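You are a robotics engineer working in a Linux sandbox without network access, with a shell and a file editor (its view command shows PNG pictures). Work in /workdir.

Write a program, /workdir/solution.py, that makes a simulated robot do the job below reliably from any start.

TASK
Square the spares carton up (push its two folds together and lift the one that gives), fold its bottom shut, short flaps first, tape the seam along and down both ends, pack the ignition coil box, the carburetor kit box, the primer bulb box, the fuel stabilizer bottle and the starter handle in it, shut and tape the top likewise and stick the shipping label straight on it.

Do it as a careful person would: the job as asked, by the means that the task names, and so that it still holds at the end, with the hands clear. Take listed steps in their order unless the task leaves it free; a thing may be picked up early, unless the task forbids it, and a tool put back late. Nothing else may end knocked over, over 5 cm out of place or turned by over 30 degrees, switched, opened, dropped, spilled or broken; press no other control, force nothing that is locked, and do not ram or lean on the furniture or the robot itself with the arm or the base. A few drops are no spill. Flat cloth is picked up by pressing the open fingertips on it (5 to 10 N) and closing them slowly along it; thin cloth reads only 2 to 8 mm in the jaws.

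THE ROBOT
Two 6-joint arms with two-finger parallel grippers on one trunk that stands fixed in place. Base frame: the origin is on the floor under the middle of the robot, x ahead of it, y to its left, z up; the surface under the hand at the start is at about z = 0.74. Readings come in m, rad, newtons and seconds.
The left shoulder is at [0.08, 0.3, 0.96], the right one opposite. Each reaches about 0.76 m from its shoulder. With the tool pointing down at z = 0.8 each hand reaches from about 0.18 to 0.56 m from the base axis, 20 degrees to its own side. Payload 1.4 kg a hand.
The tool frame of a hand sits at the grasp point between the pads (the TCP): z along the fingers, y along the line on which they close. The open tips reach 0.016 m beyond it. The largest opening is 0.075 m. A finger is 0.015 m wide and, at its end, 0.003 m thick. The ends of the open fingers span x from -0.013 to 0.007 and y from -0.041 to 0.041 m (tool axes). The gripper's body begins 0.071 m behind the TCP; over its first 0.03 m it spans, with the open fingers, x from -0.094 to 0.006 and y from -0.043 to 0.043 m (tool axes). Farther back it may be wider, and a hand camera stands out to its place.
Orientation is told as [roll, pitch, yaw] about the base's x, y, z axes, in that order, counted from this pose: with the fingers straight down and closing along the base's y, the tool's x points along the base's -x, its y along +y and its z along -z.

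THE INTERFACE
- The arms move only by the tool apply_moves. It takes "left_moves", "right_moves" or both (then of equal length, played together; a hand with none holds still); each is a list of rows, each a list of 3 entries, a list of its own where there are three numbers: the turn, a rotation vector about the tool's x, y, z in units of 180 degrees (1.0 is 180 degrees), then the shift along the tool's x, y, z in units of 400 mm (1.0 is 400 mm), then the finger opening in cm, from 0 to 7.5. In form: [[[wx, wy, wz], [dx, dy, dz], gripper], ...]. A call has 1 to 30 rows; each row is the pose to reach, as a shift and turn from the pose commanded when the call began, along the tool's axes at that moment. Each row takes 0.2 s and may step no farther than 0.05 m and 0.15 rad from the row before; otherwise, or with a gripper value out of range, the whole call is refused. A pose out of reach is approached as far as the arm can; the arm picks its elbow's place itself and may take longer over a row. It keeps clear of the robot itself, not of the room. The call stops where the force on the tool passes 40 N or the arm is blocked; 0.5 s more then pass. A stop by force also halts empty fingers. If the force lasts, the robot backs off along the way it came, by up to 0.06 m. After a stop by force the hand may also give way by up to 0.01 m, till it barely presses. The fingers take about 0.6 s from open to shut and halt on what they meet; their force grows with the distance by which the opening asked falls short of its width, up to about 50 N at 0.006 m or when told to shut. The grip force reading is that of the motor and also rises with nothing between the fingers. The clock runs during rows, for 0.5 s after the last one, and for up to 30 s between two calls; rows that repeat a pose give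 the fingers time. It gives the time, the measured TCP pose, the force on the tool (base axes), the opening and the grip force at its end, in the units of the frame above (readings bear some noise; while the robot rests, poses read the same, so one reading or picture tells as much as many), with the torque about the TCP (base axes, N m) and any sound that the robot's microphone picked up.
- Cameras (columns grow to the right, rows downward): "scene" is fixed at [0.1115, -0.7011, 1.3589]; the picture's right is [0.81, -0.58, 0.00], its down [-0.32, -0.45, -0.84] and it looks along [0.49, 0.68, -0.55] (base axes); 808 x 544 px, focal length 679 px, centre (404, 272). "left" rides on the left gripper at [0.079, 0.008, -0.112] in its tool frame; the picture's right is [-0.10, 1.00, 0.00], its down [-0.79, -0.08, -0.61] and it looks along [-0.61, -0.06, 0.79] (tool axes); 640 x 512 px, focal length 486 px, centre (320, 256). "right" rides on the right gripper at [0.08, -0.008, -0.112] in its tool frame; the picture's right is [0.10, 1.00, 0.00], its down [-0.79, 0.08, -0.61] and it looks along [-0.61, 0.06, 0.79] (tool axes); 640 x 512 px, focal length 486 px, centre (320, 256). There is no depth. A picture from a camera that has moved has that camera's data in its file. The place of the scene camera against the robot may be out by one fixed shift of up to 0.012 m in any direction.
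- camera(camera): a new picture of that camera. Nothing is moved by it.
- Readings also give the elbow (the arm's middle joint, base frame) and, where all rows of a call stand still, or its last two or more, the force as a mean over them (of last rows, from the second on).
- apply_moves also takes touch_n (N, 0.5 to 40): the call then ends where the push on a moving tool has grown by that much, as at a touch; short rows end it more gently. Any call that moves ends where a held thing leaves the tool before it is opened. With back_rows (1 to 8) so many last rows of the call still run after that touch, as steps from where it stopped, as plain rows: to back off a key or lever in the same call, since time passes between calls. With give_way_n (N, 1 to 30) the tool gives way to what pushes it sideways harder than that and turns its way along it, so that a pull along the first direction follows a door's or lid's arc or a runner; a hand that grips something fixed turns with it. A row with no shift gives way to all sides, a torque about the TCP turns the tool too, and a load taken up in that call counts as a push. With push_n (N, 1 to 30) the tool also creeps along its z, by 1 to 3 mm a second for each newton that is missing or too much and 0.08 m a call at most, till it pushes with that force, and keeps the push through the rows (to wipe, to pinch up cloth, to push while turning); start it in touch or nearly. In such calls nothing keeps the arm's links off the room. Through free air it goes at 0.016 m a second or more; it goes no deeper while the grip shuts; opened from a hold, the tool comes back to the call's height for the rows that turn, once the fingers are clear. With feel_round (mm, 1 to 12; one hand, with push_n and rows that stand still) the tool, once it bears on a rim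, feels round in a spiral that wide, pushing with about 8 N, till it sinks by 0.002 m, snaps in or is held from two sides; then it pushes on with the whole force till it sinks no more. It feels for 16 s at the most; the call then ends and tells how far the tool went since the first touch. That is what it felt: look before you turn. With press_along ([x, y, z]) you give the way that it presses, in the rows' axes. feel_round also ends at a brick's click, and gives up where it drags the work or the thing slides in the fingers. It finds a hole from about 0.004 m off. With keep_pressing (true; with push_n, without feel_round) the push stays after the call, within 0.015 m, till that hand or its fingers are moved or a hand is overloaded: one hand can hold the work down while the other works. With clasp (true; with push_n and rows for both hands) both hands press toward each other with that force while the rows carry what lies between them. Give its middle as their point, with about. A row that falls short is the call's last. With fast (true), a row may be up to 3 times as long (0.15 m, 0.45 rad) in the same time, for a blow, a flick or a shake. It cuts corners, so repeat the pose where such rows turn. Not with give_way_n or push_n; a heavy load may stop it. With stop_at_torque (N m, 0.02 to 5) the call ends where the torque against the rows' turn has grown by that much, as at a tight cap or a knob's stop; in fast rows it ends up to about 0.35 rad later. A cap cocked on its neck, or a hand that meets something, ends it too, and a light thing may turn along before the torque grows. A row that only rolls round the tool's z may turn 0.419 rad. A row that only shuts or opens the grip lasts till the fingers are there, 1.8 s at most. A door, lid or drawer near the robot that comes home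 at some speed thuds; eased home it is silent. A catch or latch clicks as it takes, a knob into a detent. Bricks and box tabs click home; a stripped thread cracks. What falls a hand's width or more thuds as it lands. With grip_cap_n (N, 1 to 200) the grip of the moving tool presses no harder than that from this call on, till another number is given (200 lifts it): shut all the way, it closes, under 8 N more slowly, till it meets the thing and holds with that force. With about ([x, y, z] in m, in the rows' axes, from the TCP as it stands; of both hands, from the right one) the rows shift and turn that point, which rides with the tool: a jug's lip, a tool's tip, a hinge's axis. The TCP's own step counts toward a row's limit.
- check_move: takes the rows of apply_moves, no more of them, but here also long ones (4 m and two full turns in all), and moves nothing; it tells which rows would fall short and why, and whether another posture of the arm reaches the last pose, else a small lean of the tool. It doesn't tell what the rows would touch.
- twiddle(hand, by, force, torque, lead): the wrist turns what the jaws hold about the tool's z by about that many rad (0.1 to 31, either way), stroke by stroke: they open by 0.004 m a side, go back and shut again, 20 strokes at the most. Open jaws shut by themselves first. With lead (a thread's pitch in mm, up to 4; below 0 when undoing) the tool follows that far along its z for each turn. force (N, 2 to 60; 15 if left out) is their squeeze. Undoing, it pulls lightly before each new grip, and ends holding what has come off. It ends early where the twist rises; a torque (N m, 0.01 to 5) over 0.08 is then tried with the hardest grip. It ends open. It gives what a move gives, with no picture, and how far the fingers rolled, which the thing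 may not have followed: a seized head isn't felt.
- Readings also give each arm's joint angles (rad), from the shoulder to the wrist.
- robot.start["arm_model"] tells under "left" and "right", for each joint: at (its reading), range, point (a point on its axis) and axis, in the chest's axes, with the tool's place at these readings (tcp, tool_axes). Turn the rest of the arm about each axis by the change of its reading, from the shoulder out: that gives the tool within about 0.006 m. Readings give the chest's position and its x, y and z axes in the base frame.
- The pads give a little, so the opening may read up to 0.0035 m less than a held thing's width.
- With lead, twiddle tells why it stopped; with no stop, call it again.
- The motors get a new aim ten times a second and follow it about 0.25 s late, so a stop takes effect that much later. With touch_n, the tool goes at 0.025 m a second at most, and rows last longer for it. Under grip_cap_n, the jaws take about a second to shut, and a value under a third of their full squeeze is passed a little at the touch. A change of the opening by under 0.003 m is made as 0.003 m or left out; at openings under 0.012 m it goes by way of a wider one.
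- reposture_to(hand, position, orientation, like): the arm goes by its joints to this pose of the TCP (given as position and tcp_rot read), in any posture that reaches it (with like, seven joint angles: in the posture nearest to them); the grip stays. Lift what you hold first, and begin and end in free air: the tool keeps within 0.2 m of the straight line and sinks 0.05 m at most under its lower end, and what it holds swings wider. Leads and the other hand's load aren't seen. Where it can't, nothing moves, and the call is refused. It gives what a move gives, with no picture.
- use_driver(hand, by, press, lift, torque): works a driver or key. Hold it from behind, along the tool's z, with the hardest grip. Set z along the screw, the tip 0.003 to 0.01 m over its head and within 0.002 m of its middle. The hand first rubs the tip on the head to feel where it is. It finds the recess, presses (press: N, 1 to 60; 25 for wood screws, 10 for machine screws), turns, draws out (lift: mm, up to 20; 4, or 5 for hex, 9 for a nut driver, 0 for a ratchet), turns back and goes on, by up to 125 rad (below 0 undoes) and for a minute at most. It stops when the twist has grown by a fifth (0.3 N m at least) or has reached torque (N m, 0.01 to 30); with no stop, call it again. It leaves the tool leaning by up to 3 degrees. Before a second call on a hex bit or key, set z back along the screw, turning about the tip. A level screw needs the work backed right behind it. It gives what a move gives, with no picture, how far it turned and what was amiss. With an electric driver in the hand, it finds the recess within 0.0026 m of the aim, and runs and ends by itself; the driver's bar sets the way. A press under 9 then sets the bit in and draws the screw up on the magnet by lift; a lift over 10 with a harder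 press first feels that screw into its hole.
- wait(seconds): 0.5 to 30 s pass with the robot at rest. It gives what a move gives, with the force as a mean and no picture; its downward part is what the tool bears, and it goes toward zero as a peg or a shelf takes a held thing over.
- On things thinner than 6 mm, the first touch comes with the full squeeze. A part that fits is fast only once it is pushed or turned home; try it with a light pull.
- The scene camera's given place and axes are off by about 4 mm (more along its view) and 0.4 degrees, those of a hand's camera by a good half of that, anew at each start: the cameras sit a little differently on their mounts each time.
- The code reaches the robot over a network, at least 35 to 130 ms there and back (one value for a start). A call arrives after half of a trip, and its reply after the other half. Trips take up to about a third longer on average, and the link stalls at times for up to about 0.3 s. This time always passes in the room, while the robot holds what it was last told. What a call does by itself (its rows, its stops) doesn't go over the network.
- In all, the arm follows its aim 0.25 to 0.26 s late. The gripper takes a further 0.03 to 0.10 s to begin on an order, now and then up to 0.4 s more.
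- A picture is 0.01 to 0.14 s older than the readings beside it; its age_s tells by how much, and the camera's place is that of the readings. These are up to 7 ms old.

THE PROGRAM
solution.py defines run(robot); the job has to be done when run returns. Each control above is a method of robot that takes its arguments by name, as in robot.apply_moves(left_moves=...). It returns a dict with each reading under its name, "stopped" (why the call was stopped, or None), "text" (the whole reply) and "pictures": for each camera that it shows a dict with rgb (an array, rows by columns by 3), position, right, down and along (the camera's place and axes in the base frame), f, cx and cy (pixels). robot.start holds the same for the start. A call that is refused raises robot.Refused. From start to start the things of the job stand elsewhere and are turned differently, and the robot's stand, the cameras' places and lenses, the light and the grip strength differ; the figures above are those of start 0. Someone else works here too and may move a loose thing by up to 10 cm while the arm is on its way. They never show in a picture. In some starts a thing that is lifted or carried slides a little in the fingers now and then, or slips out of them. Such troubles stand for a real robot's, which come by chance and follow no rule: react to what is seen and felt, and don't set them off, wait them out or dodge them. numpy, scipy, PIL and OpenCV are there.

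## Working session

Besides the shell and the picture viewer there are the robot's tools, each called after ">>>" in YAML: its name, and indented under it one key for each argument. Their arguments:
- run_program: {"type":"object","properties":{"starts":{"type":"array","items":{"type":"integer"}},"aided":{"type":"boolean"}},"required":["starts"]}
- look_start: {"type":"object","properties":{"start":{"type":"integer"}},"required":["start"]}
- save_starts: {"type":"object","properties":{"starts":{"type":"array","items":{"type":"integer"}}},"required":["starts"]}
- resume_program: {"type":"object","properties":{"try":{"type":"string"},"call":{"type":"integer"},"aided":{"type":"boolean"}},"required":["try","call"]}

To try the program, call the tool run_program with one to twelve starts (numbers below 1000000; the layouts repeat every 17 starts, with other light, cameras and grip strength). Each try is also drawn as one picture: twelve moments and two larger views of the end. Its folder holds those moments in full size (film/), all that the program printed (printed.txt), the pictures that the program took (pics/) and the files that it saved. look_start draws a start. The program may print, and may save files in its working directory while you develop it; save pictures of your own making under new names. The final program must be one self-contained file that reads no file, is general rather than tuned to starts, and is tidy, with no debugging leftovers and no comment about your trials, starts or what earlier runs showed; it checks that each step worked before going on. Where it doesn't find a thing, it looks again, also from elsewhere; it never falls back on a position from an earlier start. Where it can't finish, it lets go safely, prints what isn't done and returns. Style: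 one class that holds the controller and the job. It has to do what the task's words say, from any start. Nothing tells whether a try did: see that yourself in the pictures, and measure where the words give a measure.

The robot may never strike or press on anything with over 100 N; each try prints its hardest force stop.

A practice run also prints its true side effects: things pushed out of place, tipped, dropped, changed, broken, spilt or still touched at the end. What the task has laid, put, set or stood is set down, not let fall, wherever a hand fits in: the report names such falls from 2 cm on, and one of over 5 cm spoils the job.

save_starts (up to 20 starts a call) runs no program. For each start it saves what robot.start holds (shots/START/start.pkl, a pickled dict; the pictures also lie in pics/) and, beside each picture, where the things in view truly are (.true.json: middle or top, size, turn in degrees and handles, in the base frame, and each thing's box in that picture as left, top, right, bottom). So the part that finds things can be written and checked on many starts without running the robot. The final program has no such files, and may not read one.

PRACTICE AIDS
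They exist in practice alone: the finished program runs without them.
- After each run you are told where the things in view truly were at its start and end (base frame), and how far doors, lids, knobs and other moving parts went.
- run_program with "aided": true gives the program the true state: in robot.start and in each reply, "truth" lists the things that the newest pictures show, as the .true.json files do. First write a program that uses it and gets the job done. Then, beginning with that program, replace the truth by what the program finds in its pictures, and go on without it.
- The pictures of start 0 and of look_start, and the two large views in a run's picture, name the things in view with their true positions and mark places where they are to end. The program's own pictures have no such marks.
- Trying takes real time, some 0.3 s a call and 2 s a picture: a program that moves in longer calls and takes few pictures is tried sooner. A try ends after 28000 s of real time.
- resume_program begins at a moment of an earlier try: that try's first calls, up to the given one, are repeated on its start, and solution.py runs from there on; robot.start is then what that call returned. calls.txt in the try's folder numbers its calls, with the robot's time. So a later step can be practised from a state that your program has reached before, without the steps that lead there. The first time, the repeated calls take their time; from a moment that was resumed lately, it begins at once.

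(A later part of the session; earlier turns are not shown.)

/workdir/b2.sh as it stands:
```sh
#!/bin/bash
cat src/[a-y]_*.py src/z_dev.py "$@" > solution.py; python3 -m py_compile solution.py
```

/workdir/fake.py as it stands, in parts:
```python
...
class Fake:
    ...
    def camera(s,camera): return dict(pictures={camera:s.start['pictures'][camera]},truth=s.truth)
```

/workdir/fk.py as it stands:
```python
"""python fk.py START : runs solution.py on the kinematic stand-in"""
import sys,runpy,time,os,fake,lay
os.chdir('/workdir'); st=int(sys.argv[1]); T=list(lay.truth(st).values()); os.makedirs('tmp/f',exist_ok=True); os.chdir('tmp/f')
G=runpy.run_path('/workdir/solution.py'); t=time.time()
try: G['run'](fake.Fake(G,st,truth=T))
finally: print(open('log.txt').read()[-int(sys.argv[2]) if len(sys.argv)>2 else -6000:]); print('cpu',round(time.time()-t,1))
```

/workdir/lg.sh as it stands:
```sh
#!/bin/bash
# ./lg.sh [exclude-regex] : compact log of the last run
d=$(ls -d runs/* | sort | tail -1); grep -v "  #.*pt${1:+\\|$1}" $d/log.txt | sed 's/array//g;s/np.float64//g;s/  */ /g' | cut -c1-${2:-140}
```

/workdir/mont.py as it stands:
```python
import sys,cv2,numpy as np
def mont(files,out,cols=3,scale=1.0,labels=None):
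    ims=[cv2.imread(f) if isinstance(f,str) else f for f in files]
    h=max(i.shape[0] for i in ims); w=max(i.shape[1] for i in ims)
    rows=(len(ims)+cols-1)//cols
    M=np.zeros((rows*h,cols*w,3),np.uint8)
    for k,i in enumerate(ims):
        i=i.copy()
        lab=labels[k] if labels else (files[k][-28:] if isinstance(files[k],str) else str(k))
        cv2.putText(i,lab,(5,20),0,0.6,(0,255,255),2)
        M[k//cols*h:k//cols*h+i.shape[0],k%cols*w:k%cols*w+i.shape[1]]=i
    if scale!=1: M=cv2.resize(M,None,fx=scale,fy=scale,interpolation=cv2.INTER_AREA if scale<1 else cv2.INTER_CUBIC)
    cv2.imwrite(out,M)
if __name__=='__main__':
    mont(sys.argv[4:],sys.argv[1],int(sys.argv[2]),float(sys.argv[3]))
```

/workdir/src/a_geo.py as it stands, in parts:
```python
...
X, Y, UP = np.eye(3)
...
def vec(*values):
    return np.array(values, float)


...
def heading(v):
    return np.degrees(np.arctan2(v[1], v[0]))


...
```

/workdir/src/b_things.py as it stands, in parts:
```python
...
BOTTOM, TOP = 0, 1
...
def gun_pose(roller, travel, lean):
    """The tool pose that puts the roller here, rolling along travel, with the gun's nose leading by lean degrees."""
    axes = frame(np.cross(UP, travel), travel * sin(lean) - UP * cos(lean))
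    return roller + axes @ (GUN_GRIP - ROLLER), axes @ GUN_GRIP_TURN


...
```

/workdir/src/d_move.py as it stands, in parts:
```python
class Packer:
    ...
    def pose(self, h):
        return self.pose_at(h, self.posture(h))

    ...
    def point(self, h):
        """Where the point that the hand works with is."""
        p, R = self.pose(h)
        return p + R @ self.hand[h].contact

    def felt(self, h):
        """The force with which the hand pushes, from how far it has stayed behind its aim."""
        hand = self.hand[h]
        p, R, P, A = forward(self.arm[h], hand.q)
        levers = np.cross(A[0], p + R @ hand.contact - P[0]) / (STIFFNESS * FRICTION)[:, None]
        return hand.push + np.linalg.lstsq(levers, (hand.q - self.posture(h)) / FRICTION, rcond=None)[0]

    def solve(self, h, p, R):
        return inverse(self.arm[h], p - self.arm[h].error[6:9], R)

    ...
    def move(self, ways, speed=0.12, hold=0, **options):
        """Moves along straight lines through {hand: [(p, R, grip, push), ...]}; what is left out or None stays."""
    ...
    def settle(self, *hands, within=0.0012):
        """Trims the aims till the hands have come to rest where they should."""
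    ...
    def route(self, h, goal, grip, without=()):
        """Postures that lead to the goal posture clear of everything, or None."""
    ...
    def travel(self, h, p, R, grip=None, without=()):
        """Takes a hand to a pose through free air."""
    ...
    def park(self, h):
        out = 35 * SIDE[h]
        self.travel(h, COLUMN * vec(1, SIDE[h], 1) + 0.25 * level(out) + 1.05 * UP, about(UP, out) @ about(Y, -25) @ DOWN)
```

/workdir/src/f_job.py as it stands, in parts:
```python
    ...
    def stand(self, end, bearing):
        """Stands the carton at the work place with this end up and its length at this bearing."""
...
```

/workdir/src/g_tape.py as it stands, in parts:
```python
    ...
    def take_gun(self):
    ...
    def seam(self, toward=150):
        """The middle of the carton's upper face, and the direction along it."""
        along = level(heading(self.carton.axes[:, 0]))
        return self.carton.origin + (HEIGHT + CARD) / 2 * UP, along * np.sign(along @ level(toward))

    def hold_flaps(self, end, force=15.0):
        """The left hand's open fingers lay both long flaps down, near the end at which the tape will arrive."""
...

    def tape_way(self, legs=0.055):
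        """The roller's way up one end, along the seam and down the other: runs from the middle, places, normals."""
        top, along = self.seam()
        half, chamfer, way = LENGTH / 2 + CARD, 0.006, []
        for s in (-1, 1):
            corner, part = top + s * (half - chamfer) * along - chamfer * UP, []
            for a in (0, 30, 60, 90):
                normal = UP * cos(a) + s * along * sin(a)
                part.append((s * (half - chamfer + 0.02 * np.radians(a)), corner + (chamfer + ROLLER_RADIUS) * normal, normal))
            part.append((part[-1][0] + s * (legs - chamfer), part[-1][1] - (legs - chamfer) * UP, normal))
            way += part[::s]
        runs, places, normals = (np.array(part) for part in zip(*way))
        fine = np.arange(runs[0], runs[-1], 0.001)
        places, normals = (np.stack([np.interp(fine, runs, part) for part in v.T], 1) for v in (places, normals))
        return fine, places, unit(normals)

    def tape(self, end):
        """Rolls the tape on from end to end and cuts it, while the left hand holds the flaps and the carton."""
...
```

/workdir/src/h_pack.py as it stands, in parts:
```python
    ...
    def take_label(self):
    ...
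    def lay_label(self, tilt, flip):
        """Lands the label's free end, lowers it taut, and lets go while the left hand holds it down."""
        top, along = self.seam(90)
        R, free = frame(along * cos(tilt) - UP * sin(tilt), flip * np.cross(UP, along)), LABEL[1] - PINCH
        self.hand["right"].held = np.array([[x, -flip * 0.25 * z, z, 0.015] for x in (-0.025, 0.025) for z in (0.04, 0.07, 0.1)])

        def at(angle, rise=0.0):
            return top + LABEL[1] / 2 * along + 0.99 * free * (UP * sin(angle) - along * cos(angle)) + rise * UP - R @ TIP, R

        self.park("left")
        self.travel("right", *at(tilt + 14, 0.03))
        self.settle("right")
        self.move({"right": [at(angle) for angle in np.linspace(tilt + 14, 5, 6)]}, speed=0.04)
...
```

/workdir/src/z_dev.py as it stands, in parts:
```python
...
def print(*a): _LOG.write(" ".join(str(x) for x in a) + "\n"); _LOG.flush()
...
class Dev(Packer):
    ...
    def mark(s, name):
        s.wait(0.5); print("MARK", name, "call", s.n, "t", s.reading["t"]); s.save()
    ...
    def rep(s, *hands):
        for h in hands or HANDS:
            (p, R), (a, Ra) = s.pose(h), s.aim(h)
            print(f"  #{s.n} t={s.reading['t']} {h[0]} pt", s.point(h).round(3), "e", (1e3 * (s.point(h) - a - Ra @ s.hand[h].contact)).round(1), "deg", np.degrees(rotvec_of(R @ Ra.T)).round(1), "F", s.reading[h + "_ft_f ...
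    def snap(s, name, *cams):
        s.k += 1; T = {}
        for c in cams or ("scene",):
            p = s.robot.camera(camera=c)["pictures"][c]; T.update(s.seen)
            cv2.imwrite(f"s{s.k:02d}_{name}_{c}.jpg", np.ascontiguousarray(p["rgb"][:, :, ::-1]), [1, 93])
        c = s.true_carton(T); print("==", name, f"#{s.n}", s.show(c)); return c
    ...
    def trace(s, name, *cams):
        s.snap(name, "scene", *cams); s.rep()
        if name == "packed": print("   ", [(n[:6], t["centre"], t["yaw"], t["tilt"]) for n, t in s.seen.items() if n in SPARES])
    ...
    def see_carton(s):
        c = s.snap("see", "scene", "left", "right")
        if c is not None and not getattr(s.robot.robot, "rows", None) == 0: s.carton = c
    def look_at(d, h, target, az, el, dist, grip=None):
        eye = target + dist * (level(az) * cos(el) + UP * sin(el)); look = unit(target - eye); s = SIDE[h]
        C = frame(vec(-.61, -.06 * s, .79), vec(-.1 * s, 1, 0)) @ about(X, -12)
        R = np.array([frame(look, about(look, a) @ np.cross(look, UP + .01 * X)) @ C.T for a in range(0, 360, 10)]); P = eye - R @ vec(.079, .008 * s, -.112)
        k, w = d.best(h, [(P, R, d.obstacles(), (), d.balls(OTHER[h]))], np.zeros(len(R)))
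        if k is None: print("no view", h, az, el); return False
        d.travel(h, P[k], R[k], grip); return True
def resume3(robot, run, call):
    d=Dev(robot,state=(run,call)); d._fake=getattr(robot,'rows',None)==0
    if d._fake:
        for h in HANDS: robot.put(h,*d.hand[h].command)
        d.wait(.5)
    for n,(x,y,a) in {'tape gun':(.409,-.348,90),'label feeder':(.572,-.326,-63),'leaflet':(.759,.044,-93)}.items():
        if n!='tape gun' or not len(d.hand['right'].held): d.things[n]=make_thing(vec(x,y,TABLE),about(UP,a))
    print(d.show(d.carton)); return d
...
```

>>> resume_program:
  try: "062_start3"
  call: 440
  aided: true

```text
start 3: the program ran to its end; ended at 712 s after 16 calls; force stops 0; side effects: spares carton left is still touched; spares gun is still touched; spares carton front top is still touched; picture: runs/064_start3/film.png
truly, at the start (base frame, m): spares carton middle [0.357, 0.124, 0.742], turned -76.0 degrees; ignition coil box middle [0.568, 0.298, 0.758], turned -24.0 degrees; spares carton inside top [0.316, 0.114, 0.818], turned -76.0 degrees; carburetor kit box middle [0.275, 0.443, 0.752], turned 23.0 degrees; primer bulb box middle [0.443, 0.494, 0.756], turned -74.0 degrees; fuel stabilizer bottle middle [0.397, 0.355, 0.753], turned -61.0 degrees; starter handle middle [0.289, 0.322, 0.75], turned -93.0 degrees; shipping label middle [0.549, -0.338, 0.815], turned -63.0 degrees; spares carton back bottom flap middle [0.308, -0.042, 0.751], turned to 0.0 degrees (shut 90.0, open 0.0); spares carton right bottom flap middle [0.319, -0.071, 0.744], turned to -0.0 degrees (shut 90.0, open 0.0); spares carton front bottom flap middle [0.273, 0.103, 0.742], turned to 0.0 degrees (shut 90.0, open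 0.0); spares carton back wall middle [0.392, -0.022, 0.751], turned to 178.0 degrees (shut 90.0, open 0.0); spares carton left bottom flap middle [0.27, 0.134, 0.748], turned to 0.0 degrees (shut 90.0, open 0.0); spares carton right wall middle [0.399, -0.052, 0.744], turned to 2.0 degrees (shut 90.0, open 0.0); spares carton left wall middle [0.35, 0.153, 0.748], turned to 2.0 degrees (shut 90.0, open 0.0); spares carton back top flap middle [0.476, -0.002, 0.751], turned to 0.0 degrees (shut 90.0, open 0.0)
truly, at the end (base frame, m): spares carton middle [0.327, 0.074, 0.79], turned -30.0 degrees; shipping label middle [0.549, -0.338, 0.815], turned -63.0 degrees; red tape gun middle [0.225, 0.087, 1.015], turned -35.0 degrees; spares carton front top flap middle [0.323, 0.067, 0.875], turned to 11.8 degrees (shut 90.0, open 0.0); spares carton left top flap middle [0.231, 0.042, 0.836], turned to 87.5 degrees (shut 90.0, open 0.0); spares carton front bottom flap middle [0.308, 0.041, 0.742], turned to 90.0 degrees (shut 90.0, open 0.0); spares carton left wall middle [0.197, 0.061, 0.79], turned to 89.1 degrees (shut 90.0, open 0.0); spares carton right top flap middle [0.349, -0.028, 0.836], turned to 87.6 degrees (shut 90.0, open 0.0); spares carton back top flap middle [0.266, -0.035, 0.863], turned to 49.4 degrees (shut 90.0, open 0.0); spares carton right wall middle [0.382, -0.047, 0.79], turned to 89.1 degrees (shut 90.0, open 0.0); spares carton back wall middle [0.252, -0.06, 0.79], turned to 90.9 degrees (shut 90.0, open 0.0)
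truly, parts that move: spares carton back bottom flap turns from 90 (shut) to 0 (open) degrees: 0 at the start, 0 to 0 on the way, 0 at the end; spares carton right bottom flap turns from 90 (shut) to 0 (open) degrees: -0 at the start, -0 to -0 on the way, -0 at the end; spares carton front bottom flap turns from 90 (shut) to 0 (open) degrees: 0 at the start, 0 to 90 on the way, 90 at the end; spares carton back wall turns from 90 (shut) to 0 (open) degrees: 178 at the start, 90.9 to 178 on the way, 90.9 at the end; spares carton left bottom flap turns from 90 (shut) to 0 (open) degrees: 0 at the start, 0 to 0 on the way, 0 at the end; spares carton right wall turns from 90 (shut) to 0 (open) degrees: 2 at the start, 2 to 89.1 on the way, 89.1 at the end; spares carton left wall turns from 90 (shut) to 0 (open) degrees: 2 at the start, 2 to 89.1 on the way, 89.1 at the end; spares carton back top flap turns from 90 (shut) to 0 (open) degrees: 0 at the start, 0 to 49.4 on the way, 49.4 at the end
```

```bash
cd /workdir && ./lg.sh "sweep" 170 | head -60; d=$(ls -d runs/* | tail -1); python3 mont.py v/a.png 3 0.9 $d/s*_left.jpg $d/s*_a_right.jpg
```

```text
at [ 0.412 -0.022 0.79 ] x -30.1 z [-0. -0. 1.] skew 89 bot [? 89 ? 89] top [90 90 90 90]
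== a #444 at [0.287 0.01 0.79 ] x -29.2 z [-0. 0. 1.] skew 89 bot [90 ? ? ?] top [5 87 49 104]
== b #447 at [0.288 0.009 0.79 ] x -29.9 z [-0. 0. 1.] skew 89 bot [90 ? ? ?] top [10 87 49 103]
[-2.0578 0.9868 1.4808]
== b #450 at [0.288 0.008 0.79 ] x -30.2 z [-0. -0. 1.] skew 89 bot [90 ? ? ?] top [11 87 49 91]
[-2.7337 0.4767 2.3722]
== b #453 at [0.288 0.008 0.79 ] x -30.2 z [0. 0. 1.] skew 89 bot [90 ? ? ?] top [11 87 49 87]
[-1.3409 0.759 1.2949]
== b #456 at [0.288 0.008 0.79 ] x -30.2 z [0. 0. 1.] skew 89 bot [90 ? ? ?] top [11 87 49 87]
[-1.4328 0.2087 1.8495]
```

```bash
cd /workdir && ls runs/064_start3/film/; d=runs/064_start3; python3 mont.py v/a.png 3 0.8 $(ls $d/film/* | tail -3) $d/s*_a_*.jpg
```

```text
00_699s.png
01_705s.png
02_705s.png
03_707s.png
04_707s.png
05_709s.png
06_709s.png
07_711s.png
08_711s.png
09_712s.png
10_712s.png
11_712s.png
```

View /workdir/v/a.png

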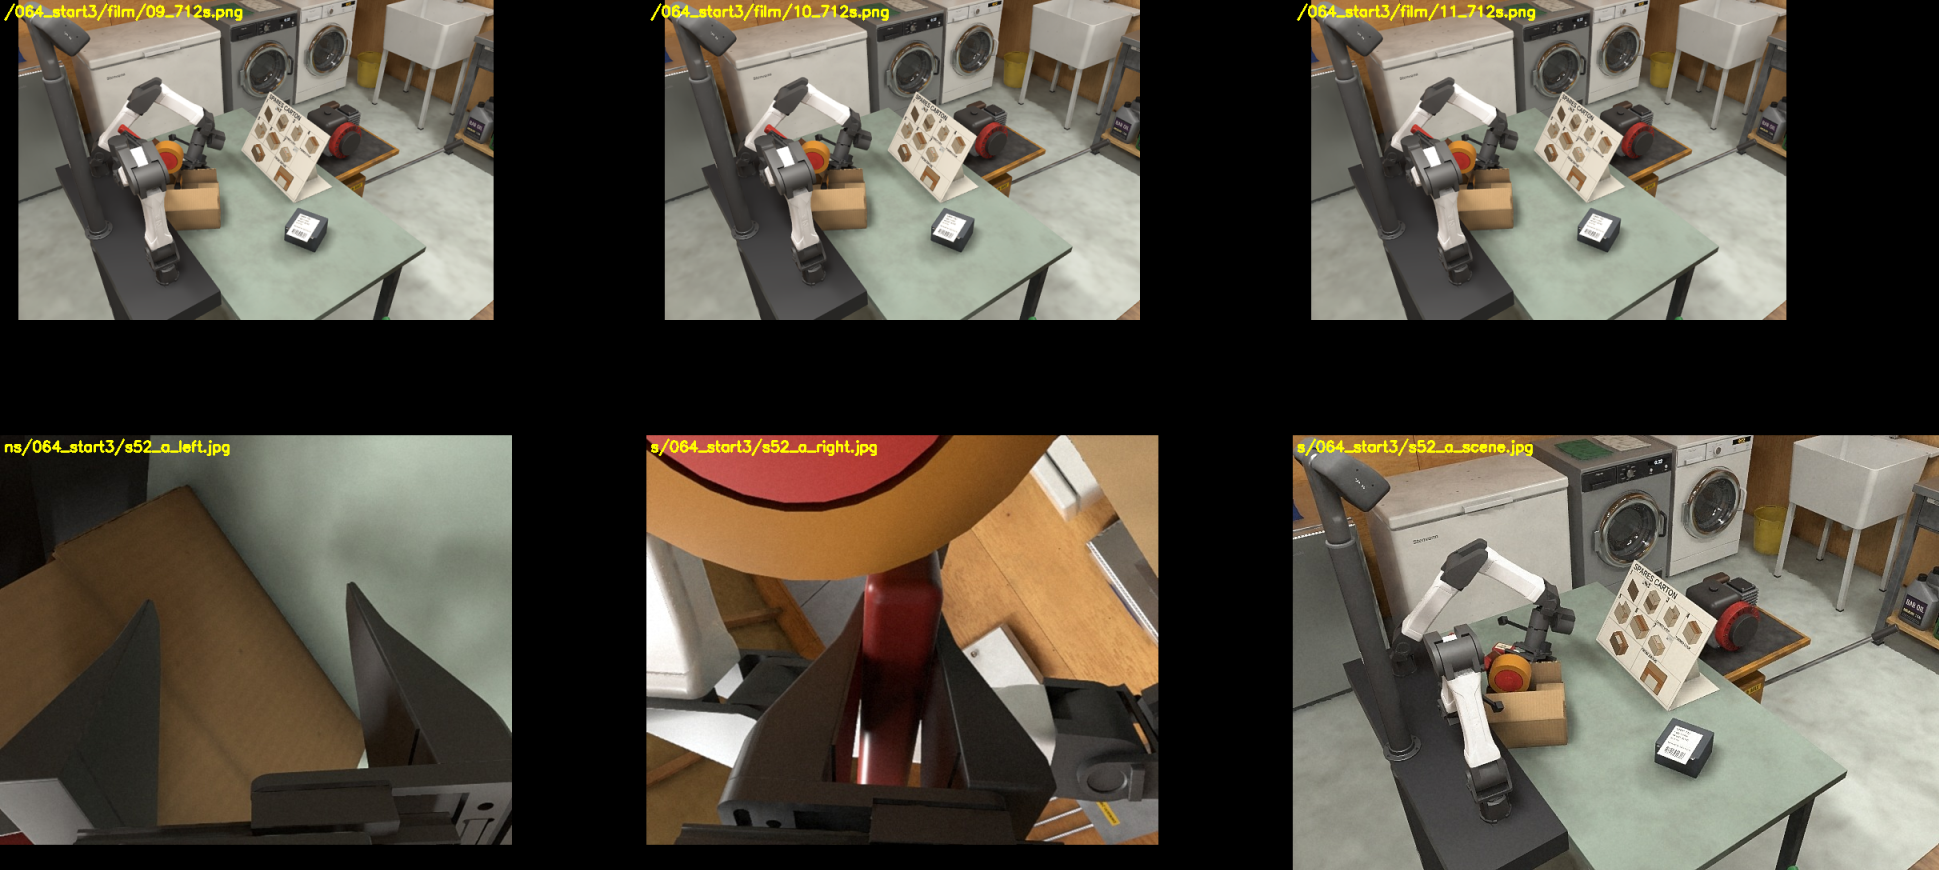

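```bash
cd /workdir && cat > e31.py <<'EOF'
def run(robot):
    d=resume3(robot,'062_start3',401); d.rep()
    g=d.things['tape gun']; nose=g.origin+g.axes@vec(.13,-.035,.03)
    for az,el in ((180,80),(100,45),(20,50)):
        if d.look_at('right',nose,az,el,.17,7.5): d.snap('gun','right'); print(d.seen.get('red tape gun'))
    d.take_gun(); d.hold_flaps(TOP); d.trace('held','right')
    top,along=d.seam(); runs,places,normals=d.tape_way(); across=np.cross(UP,along)
    def at(k,gap,f,lean=5):
        p,R=gun_pose(places[k]+gap*normals[k],along,lean); return p,R,0,-f*normals[k]
    d.travel('right',*at(0,.025,0)[:3]); d.settle('right',within=.002); d.trace('near')
    for k,gap,f in ((0,.008,0),(0,.003,0),(0,0,0),(0,0,2.5),(0,0,5.5),(5,0,5.5),(10,0,5.5),(15,0,5.5),(20,0,5.5),(25,0,5.5),(30,0,5.5),(35,0,5.5),(40,0,4)):
        d.move({'right':[at(k,gap,f)]},speed=.03); e=d.point('right')-places[k]
        print(k,gap,f,'n %.1f up %.1f'%(1e3*e@normals[0],1e3*e[2]),d.felt('right').round(1))
    d.trace('up')
EOF
./b2.sh e31.py && python3 fk.py 3 9000 | grep -v "  #.*pt\|sweep\|^==\|slot\|\[(" | sed 's/np.int64//g;s/np.float64//g' | cut -c1-100 | head -8
```

```text
at [ 0.412 -0.022  0.79 ] x -30.1 z [-0. -0.  1.] skew 89 bot [? 89 ? 89] top [51 87 51 87]
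no view right 180 80
no view right 100 45
no view right 20 50
0 0.008 0 n 12.3 up 6.2 [-0.2  0.4 -0.5]
0 0.003 0 n 7.3 up 6.2 [-0.2  0.4 -0.5]
0 0 0 n 4.3 up 6.1 [-0.2  0.4 -0.5]
0 0 2.5 n -30.5 up -0.7 [-0.2  0.4 -0.5]
```

>>> resume_program:
  try: "062_start3"
  call: 401
  aided: true

```text
start 3: the program ran to its end; ended at 675 s after 30 calls; force stops 0; side effects: spares carton back top is still touched; spares carton front top is still touched; spares gun is still touched; picture: runs/065_start3/film.png
truly, at the start (base frame, m): spares carton middle [0.357, 0.124, 0.742], turned -76.0 degrees; ignition coil box middle [0.568, 0.298, 0.758], turned -24.0 degrees; spares carton inside top [0.316, 0.114, 0.818], turned -76.0 degrees; carburetor kit box middle [0.275, 0.443, 0.752], turned 23.0 degrees; primer bulb box middle [0.443, 0.494, 0.756], turned -74.0 degrees; fuel stabilizer bottle middle [0.397, 0.355, 0.753], turned -61.0 degrees; starter handle middle [0.289, 0.322, 0.75], turned -93.0 degrees; shipping label middle [0.549, -0.338, 0.815], turned -63.0 degrees; spares carton back bottom flap middle [0.308, -0.042, 0.751], turned to 0.0 degrees (shut 90.0, open 0.0); spares carton right bottom flap middle [0.319, -0.071, 0.744], turned to -0.0 degrees (shut 90.0, open 0.0); spares carton front bottom flap middle [0.273, 0.103, 0.742], turned to 0.0 degrees (shut 90.0, open 0.0); spares carton back wall middle [0.392, -0.022, 0.751], turned to 178.0 degrees (shut 90.0, open 0.0); spares carton left bottom flap middle [0.27, 0.134, 0.748], turned to 0.0 degrees (shut 90.0, open 0.0); spares carton right wall middle [0.399, -0.052, 0.744], turned to 2.0 degrees (shut 90.0, open 0.0); spares carton left wall middle [0.35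, 0.153, 0.748], turned to 2.0 degrees (shut 90.0, open 0.0); spares carton back top flap middle [0.476, -0.002, 0.751], turned to 0.0 degrees (shut 90.0, open 0.0)
truly, at the end (base frame, m): spares carton middle [0.453, 0.038, 0.79], turned -32.0 degrees; ignition coil box middle [0.4, -0.054, 0.765], turned -34.0 degrees; carburetor kit box middle [0.298, 0.463, 0.752], turned 28.0 degrees; fuel stabilizer bottle middle [0.383, 0.025, 0.76], turned 146.0 degrees; shipping label middle [0.549, -0.338, 0.815], turned -63.0 degrees; spares carton left top flap middle [0.355, 0.01, 0.833], turned to 91.8 degrees (shut 90.0, open 0.0); spares carton left wall middle [0.323, 0.03, 0.79], turned to 89.1 degrees (shut 90.0, open 0.0); red tape gun middle [0.571, -0.116, 0.947], turned 151.0 degrees; spares carton back top flap middle [0.393, -0.061, 0.838], turned to 90.5 degrees (shut 90.0, open 0.0); spares carton front top flap middle [0.433, 0.006, 0.838], turned to 90.4 degrees (shut 90.0, open 0.0); spares carton left bottom flap middle [0.355, 0.01, 0.745], turned to 89.7 degrees (shut 90.0, open 0.0); spares carton back wall middle [0.373, -0.093, 0.79], turned to 90.9 degrees (shut 90.0, open 0.0); spares carton front bottom flap middle [0.433, 0.006, 0.742], turned to 90.0 degrees (shut 90.0, open 0.0); spares carton right top flap middle [0.471, -0.065, 0.832], turned to 92.6 degrees (shut 90.0, open 0.0); spares carton right wall middle [0.503, -0.085, 0.79], turned to 89.1 degrees (shut 90.0, open 0.0); leaflet middle [0.759, 0.044, 0.873], turned -93.0 degrees
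truly, parts that move: spares carton back bottom flap turns from 90 (shut) to 0 (open) degrees: 0 at the start, 0 to 90.2 on the way, 90 at the end; spares carton right bottom flap turns from 90 (shut) to 0 (open) degrees: -0 at the start, -0 to 89.9 on the way, 89.7 at the end; spares carton front bottom flap turns from 90 (shut) to 0 (open) degrees: 0 at the start, 0 to 90.2 on the way, 90 at the end; spares carton back wall turns from 90 (shut) to 0 (open) degrees: 178 at the start, 90.9 to 178 on the way, 90.9 at the end; spares carton left bottom flap turns from 90 (shut) to 0 (open) degrees: 0 at the start, 0 to 89.9 on the way, 89.7 at the end; spares carton right wall turns from 90 (shut) to 0 (open) degrees: 2 at the start, 2 to 89.1 on the way, 89.1 at the end; spares carton left wall turns from 90 (shut) to 0 (open) degrees: 2 at the start, 2 to 89.1 on the way, 89.1 at the end; spares carton back top flap turns from 90 (shut) to 0 (open) degrees: 0 at the start, 0 to 90.5 on the way, 90.5 at the end
```

```bash
cd /workdir && ./lg.sh "sweep" 250 | head -60; d=$(ls -d runs/* | tail -1); python3 mont.py v/a.png 2 1 $d/s*_gun_right.jpg $d/s*_up_scene.jpg
```

```text
at [ 0.412 -0.022 0.79 ] x -30.1 z [-0. -0. 1.] skew 89 bot [? 89 ? 89] top [51 87 51 87]
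no view right 180 80
no view right 100 45
no view right 20 50
== held #413 at [ 0.412 -0.027 0.79 ] x -32.4 z [ 0. -0. 1.] skew 89 bot [90 89 ? 89] top [90 92 90 91]
== near #417 at [ 0.412 -0.027 0.79 ] x -32.4 z [ 0. -0. 1.] skew 89 bot [90 ? ? 89] top [90 92 90 91]
0 0.008 0 n 8.9 up -10.5 [-1. -2.1 2.2]
0 0.003 0 n 8.3 up -8.5 [-1.2 -2.2 2. ]
0 0 0 n 7.7 up -8.2 [-1.4 -2.4 2.1]
0 0 2.5 n 8.1 up -6.4 [-3.3 -0.7 1.6]
 TEXT 422 ['heard: rip']
0 0 5.5 n 6.8 up -5.8 [-6.3 -0.1 1.9]
5 0 5.5 n 7.4 up -8.3 [-6.2 0.4 2.1]
 TEXT 424 ['heard: rip']
10 0 5.5 n 6.5 up -9.7 [-6.4 0.1 2.7]
15 0 5.5 n 6.6 up -9.3 [-6.3 0.4 2.5]
 TEXT 426 ['heard: snap, rip']
20 0 5.5 n 6.8 up -9.4 [-6.3 0.4 2.6]
25 0 5.5 n 6.8 up -10.3 [-6.4 0.2 2.8]
 TEXT 428 ['heard: rip']
30 0 5.5 n 6.6 up -12.2 [-6.7 -0.4 2.9]
35 0 5.5 n 7.0 up -11.2 [-6.6 -0.2 2.7]
40 0 4 n 6.1 up -14.0 [-5.3 -1.2 3.2]
== up #431 at [ 0.412 -0.027 0.79 ] x -32.4 z [ 0. -0. 1.] skew 89 bot [90 ? ? 89] top [90 92 90 91][ WARN:0@0.012] global loadsave.cpp:275 findDecoder imread_('runs/065_start3/s*_gun_right.jpg'): can't open/read file: check file path/integrity
Traceback (most recent call last):
  File "/workdir/mont.py", line 15, in <module>
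    mont(sys.argv[4:],sys.argv[1],int(sys.argv[2]),float(sys.argv[3]))
    ~~~~^^^^^^^^^^^^^^^^^^^^^^^^^^^^^^^^^^^^^^^^^^^^^^^^^^^^^^^^^^^^^^
  File "/workdir/mont.py", line 4, in mont
    h=max(i.shape[0] for i in ims); w=max(i.shape[1] for i in ims)
  File "/workdir/mont.py", line 4, in <genexpr>
    h=max(i.shape[0] for i in ims); w=max(i.shape[1] for i in ims)
          ^^^^^^^
AttributeError: 'NoneType' object has no attribute 'shape'
```

```bash
cd /workdir
cat > e31.py <<'EOF'
def run(robot):
    d=resume3(robot,'061_start3',205); d.rep()
    top,along=d.seam(90); d.park('left'); d.park('right')
    for h,s in (('left',1),('right',-1)):
        for az,el,r in ((0,10,.25),(20,15,.25),(-20,15,.25),(40,15,.25),(-40,15,.25),(0,20,.3),(20,25,.3),(-20,25,.3),(-40,25,.3),(40,25,.3),(60,25,.3),(-60,25,.3)):
            if d.look_at(h,top+s*.108*along-.07*UP,heading(s*along)+az,el,r,7.5):
                p=d.robot.camera(camera=h)['pictures'][h]; pickle.dump((p,d.carton,d.pose(h)),open(h+'.pkl','wb')); d.snap('end',h); break
        d.park(h)
    g=d.things['tape gun']; nose=g.origin+g.axes@vec(.12,-.035,.03)
    for az,el,r in ((180,80,.22),(180,60,.22),(100,60,.25),(20,60,.25)):
        if d.look_at('right',nose,az,el,r,7.5): d.snap('gun','right'); break
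    for az,el,r in ((180,25,.3),(180,35,.3),(200,35,.35),(220,35,.35)):
        if d.look_at('right',vec(.72,-.05,.84),az,el,r,7.5): d.snap('leaf','right'); break
EOF
./b2.sh e31.py && python3 fk.py 3 9000 | grep -v "  #.*pt\|sweep\|slot\|\[(" | sed 's/np.int64//g;s/np.float64//g' | cut -c1-100 | head -28
```

```text
at [0.389 0.001 0.79 ] x -90.2 z [0. 0. 1.] skew 89 bot [90 89 ? 89] top [1 -44 0 -44]
== end #211 at [0.357 0.123 0.819] x -76.5 z [0.97 0.23 0.  ] skew 2 bot [0 0 0 0] top [? ? 0 ?]
no view right -90.24295275480814 10
no view right -70.24295275480814 15

cpu 2.3Traceback (most recent call last):
  File "/workdir/fk.py", line 5, in <module>
    try: G['run'](fake.Fake(G,st,truth=T))
         ~~~~~~~~^^^^^^^^^^^^^^^^^^^^^^^^^
  File "/workdir/solution.py", line 1326, in run
    if d.look_at(h,top+s*.108*along-.07*UP,heading(s*along)+az,el,r,7.5):
       ~~~~~~~~~^^^^^^^^^^^^^^^^^^^^^^^^^^^^^^^^^^^^^^^^^^^^^^^^^^^^^^^^
  File "/workdir/solution.py", line 1301, in look_at
    d.travel(h, P[k], R[k], grip); return True
    ~~~~~~~~^^^^^^^^^^^^^^^^^^^^^
  File "/workdir/solution.py", line 630, in travel
    raise RuntimeError(f"the {h} hand found no free way")
RuntimeError: the right hand found no free way
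```

```bash
cd /workdir && python3 - <<'EOF'
s=open('src/z_dev.py').read()
s=s.replace("""        if k is None: print("no view", h, az, el); return False
""","""        if k is None or w<.8 or d.route(h,d.solve(h,P[k],R[k])[0][0],7.5) is None: print("no view", h, az, el); return False
""")
open('src/z_dev.py','w').write(s)
EOF
./b2.sh e31.py && python3 fk.py 3 9000 | grep -v "  #.*pt\|sweep\|slot\|\[(" | sed 's/np.int64//g;s/np.float64//g' | cut -c1-40 | head -28
```

```text
at [0.389 0.001 0.79 ] x -90.2 z [0. 0. 
== end #211 at [0.357 0.123 0.819] x -76
no view right -90.24295275480814 10
no view right -70.24295275480814 15
no view right -110.24295275480814 15
no view right -50.242952754808144 15
no view right -130.24295275480813 15
== end #215 at [0.357 0.123 0.819] x -76
== gun #219 at [0.357 0.123 0.819] x -76
== leaf #221 at [0.357 0.123 0.819] x -7

cpu 5.3
```

>>> resume_program:
  try: "061_start3"
  call: 205
  aided: true

```text
start 3: the program ran to its end; ended at 407 s after 15 calls; force stops 0; side effects: none; picture: runs/066_start3/film.png
truly, at the start (base frame, m): spares carton middle [0.357, 0.124, 0.742], turned -76.0 degrees; ignition coil box middle [0.568, 0.298, 0.758], turned -24.0 degrees; spares carton inside top [0.316, 0.114, 0.818], turned -76.0 degrees; carburetor kit box middle [0.275, 0.443, 0.752], turned 23.0 degrees; primer bulb box middle [0.443, 0.494, 0.756], turned -74.0 degrees; fuel stabilizer bottle middle [0.397, 0.355, 0.753], turned -61.0 degrees; starter handle middle [0.289, 0.322, 0.75], turned -93.0 degrees; shipping label middle [0.549, -0.338, 0.815], turned -63.0 degrees; spares carton back bottom flap middle [0.308, -0.042, 0.751], turned to 0.0 degrees (shut 90.0, open 0.0); spares carton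 right bottom flap middle [0.319, -0.071, 0.744], turned to -0.0 degrees (shut 90.0, open 0.0); spares carton front bottom flap middle [0.273, 0.103, 0.742], turned to 0.0 degrees (shut 90.0, open 0.0); spares carton back wall middle [0.392, -0.022, 0.751], turned to 178.0 degrees (shut 90.0, open 0.0); spares carton left bottom flap middle [0.27, 0.134, 0.748], turned to 0.0 degrees (shut 90.0, open 0.0); spares carton right wall middle [0.399, -0.052, 0.744], turned to 2.0 degrees (shut 90.0, open 0.0); spares carton left wall middle [0.35, 0.153, 0.748], turned to 2.0 degrees (shut 90.0, open 0.0); spares carton back top flap middle [0.476, -0.002, 0.751], turned to 0.0 degrees (shut 90.0, open 0.0)
truly, at the end (base frame, m): spares carton middle [0.466, 0.0, 0.79], turned -91.0 degrees; spares carton inside top [0.39, 0.001, 0.748], turned -91.0 degrees; carburetor kit box middle [0.275, 0.443, 0.752], turned 23.0 degrees; primer bulb box middle [0.443, 0.494, 0.756], turned -74.0 degrees; fuel stabilizer bottle middle [0.397, 0.355, 0.753], turned -61.0 degrees; starter handle middle [0.289, 0.322, 0.75], turned -93.0 degrees; shipping label middle [0.549, -0.338, 0.815], turned -63.0 degrees; spares carton front top flap middle [0.466, 0.0, 0.876], turned to 1.2 degrees (shut 90.0, open 0.0); spares carton right top flap middle [0.387, -0.133, 0.861], turned to -44.8 degrees (shut 90.0, open 0.0); spares carton front bottom flap middle [0.428, 0.001, 0.742], turned to 90.2 degrees (shut 90.0, open 0.0); leaflet middle [0.759, 0.044, 0.873], turned -93.0 degrees; spares carton right wall middle [0.387, -0.107, 0.79], turned to 89.1 degrees (shut 90.0, open 0.0); spares carton left top flap middle [0.392, 0.133, 0.862], turned to -43.3 degrees (shut 90.0, open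 0.0); spares carton left wall middle [0.391, 0.107, 0.79], turned to 89.1 degrees (shut 90.0, open 0.0); spares carton back top flap middle [0.313, 0.001, 0.876], turned to 0.1 degrees (shut 90.0, open 0.0); spares carton left bottom flap middle [0.391, 0.069, 0.746], turned to 89.9 degrees (shut 90.0, open 0.0)
truly, parts that move: spares carton back bottom flap turns from 90 (shut) to 0 (open) degrees: 0 at the start, 0 to 90.2 on the way, 90.2 at the end; spares carton right bottom flap turns from 90 (shut) to 0 (open) degrees: -0 at the start, -0 to 89.9 on the way, 89.9 at the end; spares carton front bottom flap turns from 90 (shut) to 0 (open) degrees: 0 at the start, 0 to 90.2 on the way, 90.2 at the end; spares carton back wall turns from 90 (shut) to 0 (open) degrees: 178 at the start, 90.9 to 178 on the way, 90.9 at the end; spares carton left bottom flap turns from 90 (shut) to 0 (open) degrees: 0 at the start, 0 to 89.9 on the way, 89.9 at the end; spares carton right wall turns from 90 (shut) to 0 (open) degrees: 2 at the start, 2 to 89.1 on the way, 89.1 at the end; spares carton left wall turns from 90 (shut) to 0 (open) degrees: 2 at the start, 2 to 89.1 on the way, 89.1 at the end; spares carton back top flap turns from 90 (shut) to 0 (open) degrees: 0 at the start, 0 to 0.1 on the way, 0.1 at the end
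```

```bash
cd /workdir && d=$(ls -d runs/* | tail -1); python3 mont.py v/a.png 2 1 $d/s*.jpg
```

```text
(no output)
```

View /workdir/v/a.png

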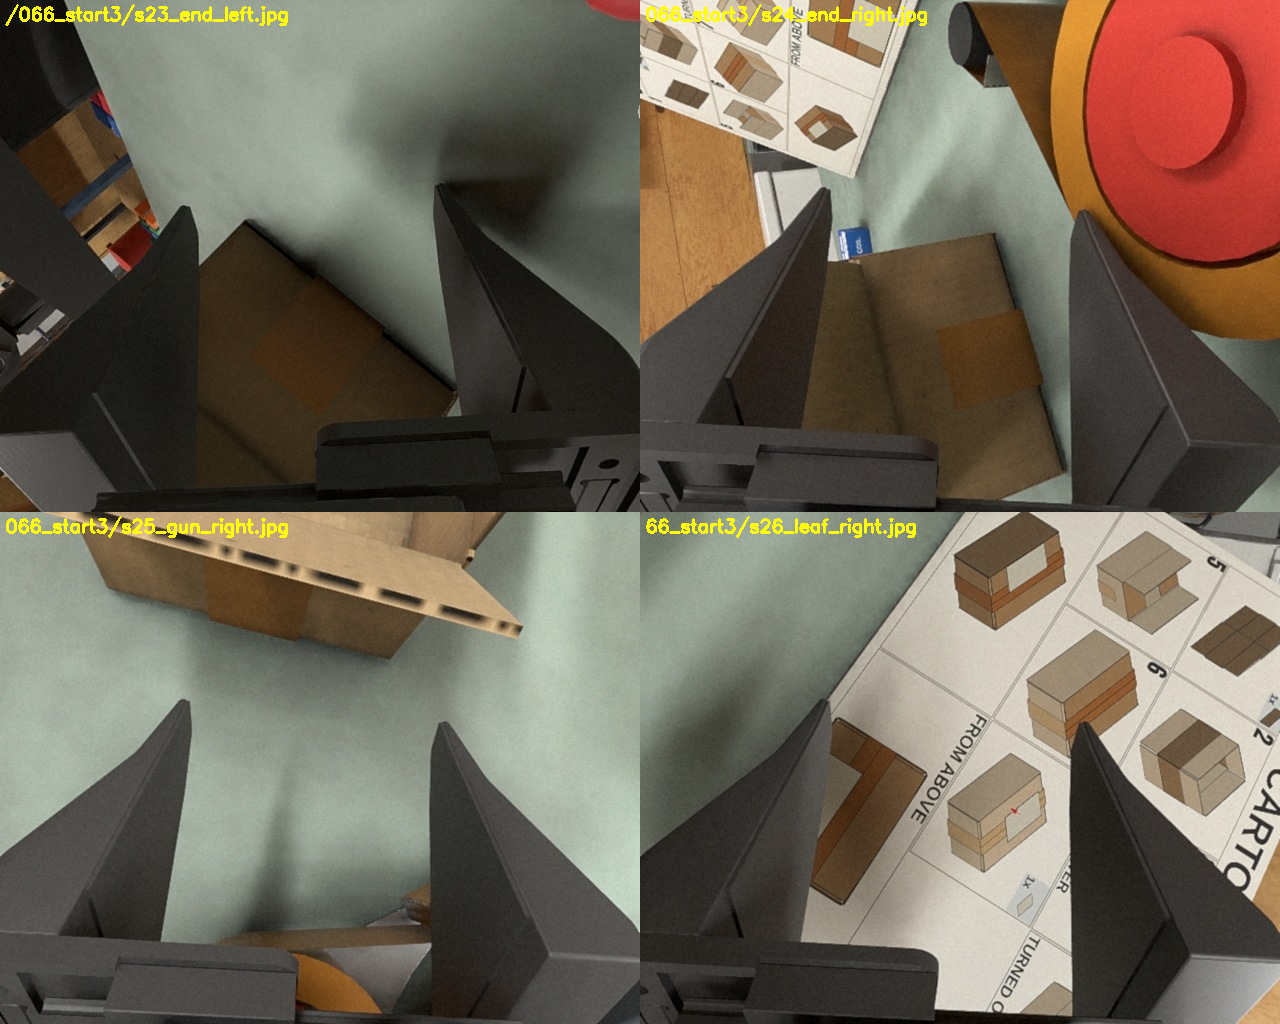

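```bash
cd /workdir && python3 - <<'EOF'
import cv2,numpy as np
a=cv2.imread('runs/066_start3/s26_leaf_right.jpg')
M=cv2.getRotationMatrix2D((380,230),121,2.2); M[:,2]+=np.array([700-380,500-230])
cv2.imwrite('v/a.png',cv2.warpAffine(a,M,(1400,1000),flags=cv2.INTER_CUBIC))
EOF
ls runs/ | head -30 | tr '\n' ' '; grep -il leaf e*.py | tr '\n' ' '; ls v | tr '\n' ' '
```

```text
002_start3 003_start0 004_start3 005_start14 006_start14 006_start3 007_start3 008_start3 009_start3 010_start3 011_start3 012_start3 013_start3 014_start3 015_start3 016_start3 017_start3 018_start3 019_start3 020_start3 021_start3 022_start3 023_start3 024_start3 025_start3 026_start3 027_start3 028_start3 029_start3 030_start3 e12.py e17.py e23.py e31.py a.png b.png c.png cal14.pkl cal3.pkl d.png f_job_straddle.py obs14.pkl obs3.pkl truth.txt 
```

View /workdir/v/a.png

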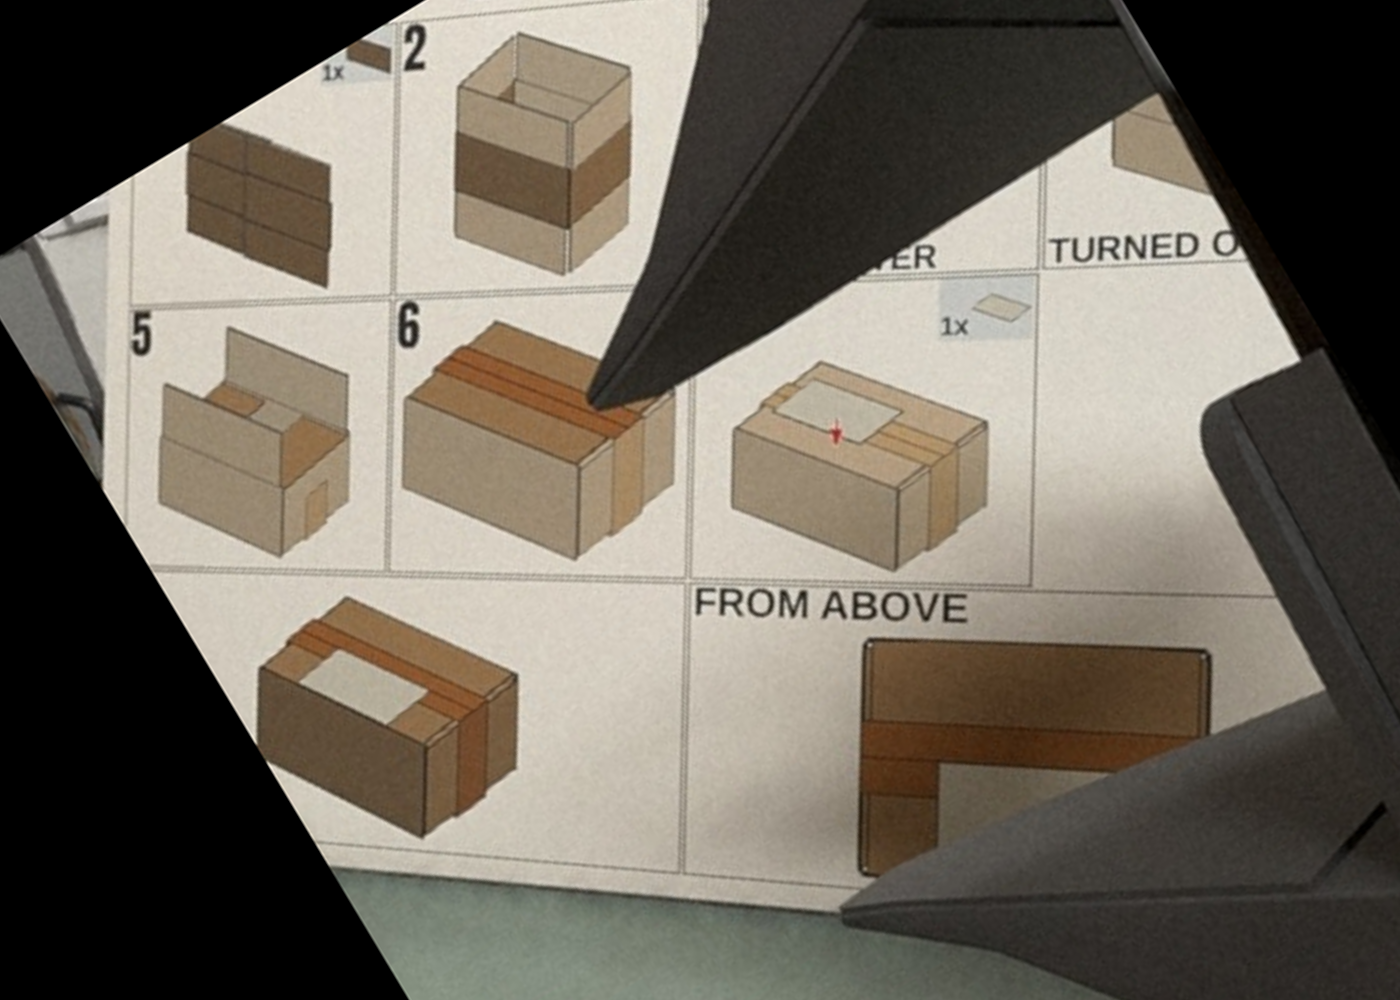

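```bash
cd /workdir
python3 - <<'EOF'
s=open('src/g_tape.py').read()
s=s.replace("def tape_way(self, legs=0.055):","def tape_way(self):").replace("legs - chamfer","self.legs - chamfer")
open('src/g_tape.py','w').write(s)
s=open('src/h_pack.py').read()
s=s.replace("""        top, along = self.seam(90)
        R, free""","""        top, along = self.seam(90)
        top = top + 0.028 * np.cross(UP, along)
        R, free""")
open('src/h_pack.py','w').write(s)
EOF
cat > e31.py <<'EOF'
def run(robot):
    d=resume3(robot,'062_start3',401); d.legs=.028; d.see_carton()
    if d._fake: d.carton.flaps[:]=90; d.carton=d.carton
    else: d.tape(TOP)
    d.see_carton(); d.mark('taped')
    d.place=vec(.39,0,0); d.stand(TOP,90); d.mark('turned')
    top,along=d.seam(90); d.park('left'); d.park('right')
    for h,s in (('left',1),('right',-1)):
        for az,el,r in ((0,10,.25),(0,20,.3),(20,25,.3),(-20,25,.3),(-40,25,.3),(40,25,.3),(60,25,.3),(-60,25,.3)):
            if d.look_at(h,top+s*.108*along-.0*UP,heading(s*along)+az,el,r,7.5): d.snap('end',h); break
        d.park(h)
    g=d.take_label(); print(g, d.reading['right_width'], d.reading['right_grasp_force']); d.trace('label','right'); d.mark('label')
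    d.lay_label(*g); d.park('left'); d.trace('fin'); d.look_at('left',d.seam()[0]-.03*Y,150,70,.3,7.5); d.snap('end','left'); print(d.seen.get('shipping label'))
EOF
./b2.sh e31.py && python3 fk.py 3 9000 | grep -v "  #.*pt\|sweep\|slot\|\[(" | sed 's/np.int64//g;s/np.float64//g' | cut -c1-40 | tail -8
```

```text
(28, 1) 0.0751 0.1
== label #434 at [0.357 0.123 0.819] x -
MARK label call 435 t 52.9
== fin #452 at [0.357 0.123 0.819] x -76
== end #454 at [0.357 0.123 0.819] x -76
{'name': 'shipping label', 'centre': [0.

cpu 3.5
```

>>> resume_program:
  try: "062_start3"
  call: 401
  aided: true

```text
start 3: the program crashed; ended at 675 s after 26 calls; force stops 0; side effects: spares carton back top is still touched; spares carton front top is still touched; spares gun is still touched; picture: runs/067_start3/film.png
truly, at the start (base frame, m): spares carton middle [0.357, 0.124, 0.742], turned -76.0 degrees; ignition coil box middle [0.568, 0.298, 0.758], turned -24.0 degrees; spares carton inside top [0.316, 0.114, 0.818], turned -76.0 degrees; carburetor kit box middle [0.275, 0.443, 0.752], turned 23.0 degrees; primer bulb box middle [0.443, 0.494, 0.756], turned -74.0 degrees; fuel stabilizer bottle middle [0.397, 0.355, 0.753], turned -61.0 degrees; starter handle middle [0.289, 0.322, 0.75], turned -93.0 degrees; shipping label middle [0.549, -0.338, 0.815], turned -63.0 degrees; spares carton back bottom flap middle [0.308, -0.042, 0.751], turned to 0.0 degrees (shut 90.0, open 0.0); spares carton right bottom flap middle [0.319, -0.071, 0.744], turned to -0.0 degrees (shut 90.0, open 0.0); spares carton front bottom flap middle [0.273, 0.103, 0.742], turned to 0.0 degrees (shut 90.0, open 0.0); spares carton back wall middle [0.392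, -0.022, 0.751], turned to 178.0 degrees (shut 90.0, open 0.0); spares carton left bottom flap middle [0.27, 0.134, 0.748], turned to 0.0 degrees (shut 90.0, open 0.0); spares carton right wall middle [0.399, -0.052, 0.744], turned to 2.0 degrees (shut 90.0, open 0.0); spares carton left wall middle [0.35, 0.153, 0.748], turned to 2.0 degrees (shut 90.0, open 0.0); spares carton back top flap middle [0.476, -0.002, 0.751], turned to 0.0 degrees (shut 90.0, open 0.0)
truly, at the end (base frame, m): spares carton middle [0.453, 0.038, 0.79], turned -32.0 degrees; carburetor kit box middle [0.298, 0.463, 0.752], turned 28.0 degrees; shipping label middle [0.549, -0.338, 0.815], turned -63.0 degrees; spares carton left top flap middle [0.355, 0.01, 0.833], turned to 91.8 degrees (shut 90.0, open 0.0); red tape gun middle [0.466, -0.058, 0.996], turned -23.0 degrees; spares carton back top flap middle [0.393, -0.061, 0.838], turned to 90.5 degrees (shut 90.0, open 0.0); spares carton front top flap middle [0.433, 0.006, 0.838], turned to 90.4 degrees (shut 90.0, open 0.0); spares carton back wall middle [0.373, -0.093, 0.79], turned to 90.9 degrees (shut 90.0, open 0.0); spares carton right top flap middle [0.471, -0.065, 0.832], turned to 92.6 degrees (shut 90.0, open 0.0); spares carton right wall middle [0.503, -0.085, 0.79], turned to 89.1 degrees (shut 90.0, open 0.0); leaflet middle [0.759, 0.044, 0.873], turned -93.0 degrees; label feeder middle [0.572, -0.326, 0.777], turned -63.0 degrees
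truly, parts that move: spares carton back bottom flap turns from 90 (shut) to 0 (open) degrees: 0 at the start, 0 to 0 on the way, 0 at the end; spares carton right bottom flap turns from 90 (shut) to 0 (open) degrees: -0 at the start, -0 to -0 on the way, -0 at the end; spares carton front bottom flap turns from 90 (shut) to 0 (open) degrees: 0 at the start, 0 to 0 on the way, 0 at the end; spares carton back wall turns from 90 (shut) to 0 (open) degrees: 178 at the start, 90.9 to 178 on the way, 90.9 at the end; spares carton left bottom flap turns from 90 (shut) to 0 (open) degrees: 0 at the start, 0 to 0 on the way, 0 at the end; spares carton right wall turns from 90 (shut) to 0 (open) degrees: 2 at the start, 2 to 89.1 on the way, 89.1 at the end; spares carton left wall turns from 90 (shut) to 0 (open) degrees: 2 at the start, 2 to 89.1 on the way, 89.1 at the end; spares carton back top flap turns from 90 (shut) to 0 (open) degrees: 0 at the start, 0 to 90.5 on the way, 90.5 at the end
Traceback (most recent call last):
  File "solution.py", line 1325, in run
    else: d.tape(TOP)
          ~~~~~~^^^^^
  File "solution.py", line 1031, in tape
    self.hold_aside([self.balls("right", self.solve("right", *at(k)[:2])[0]) for k in np.searchsorted(runs, [-0.02, 0.03, 0.08, 0.12, 0.17])])
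                                                              ~~^^^
  File "solution.py", line 998, in at
    onward = np.cross(across, normals[k])
                              ~~~~~~~^^^
IndexError: index 312 is out of bounds for axis 0 with size 312
```

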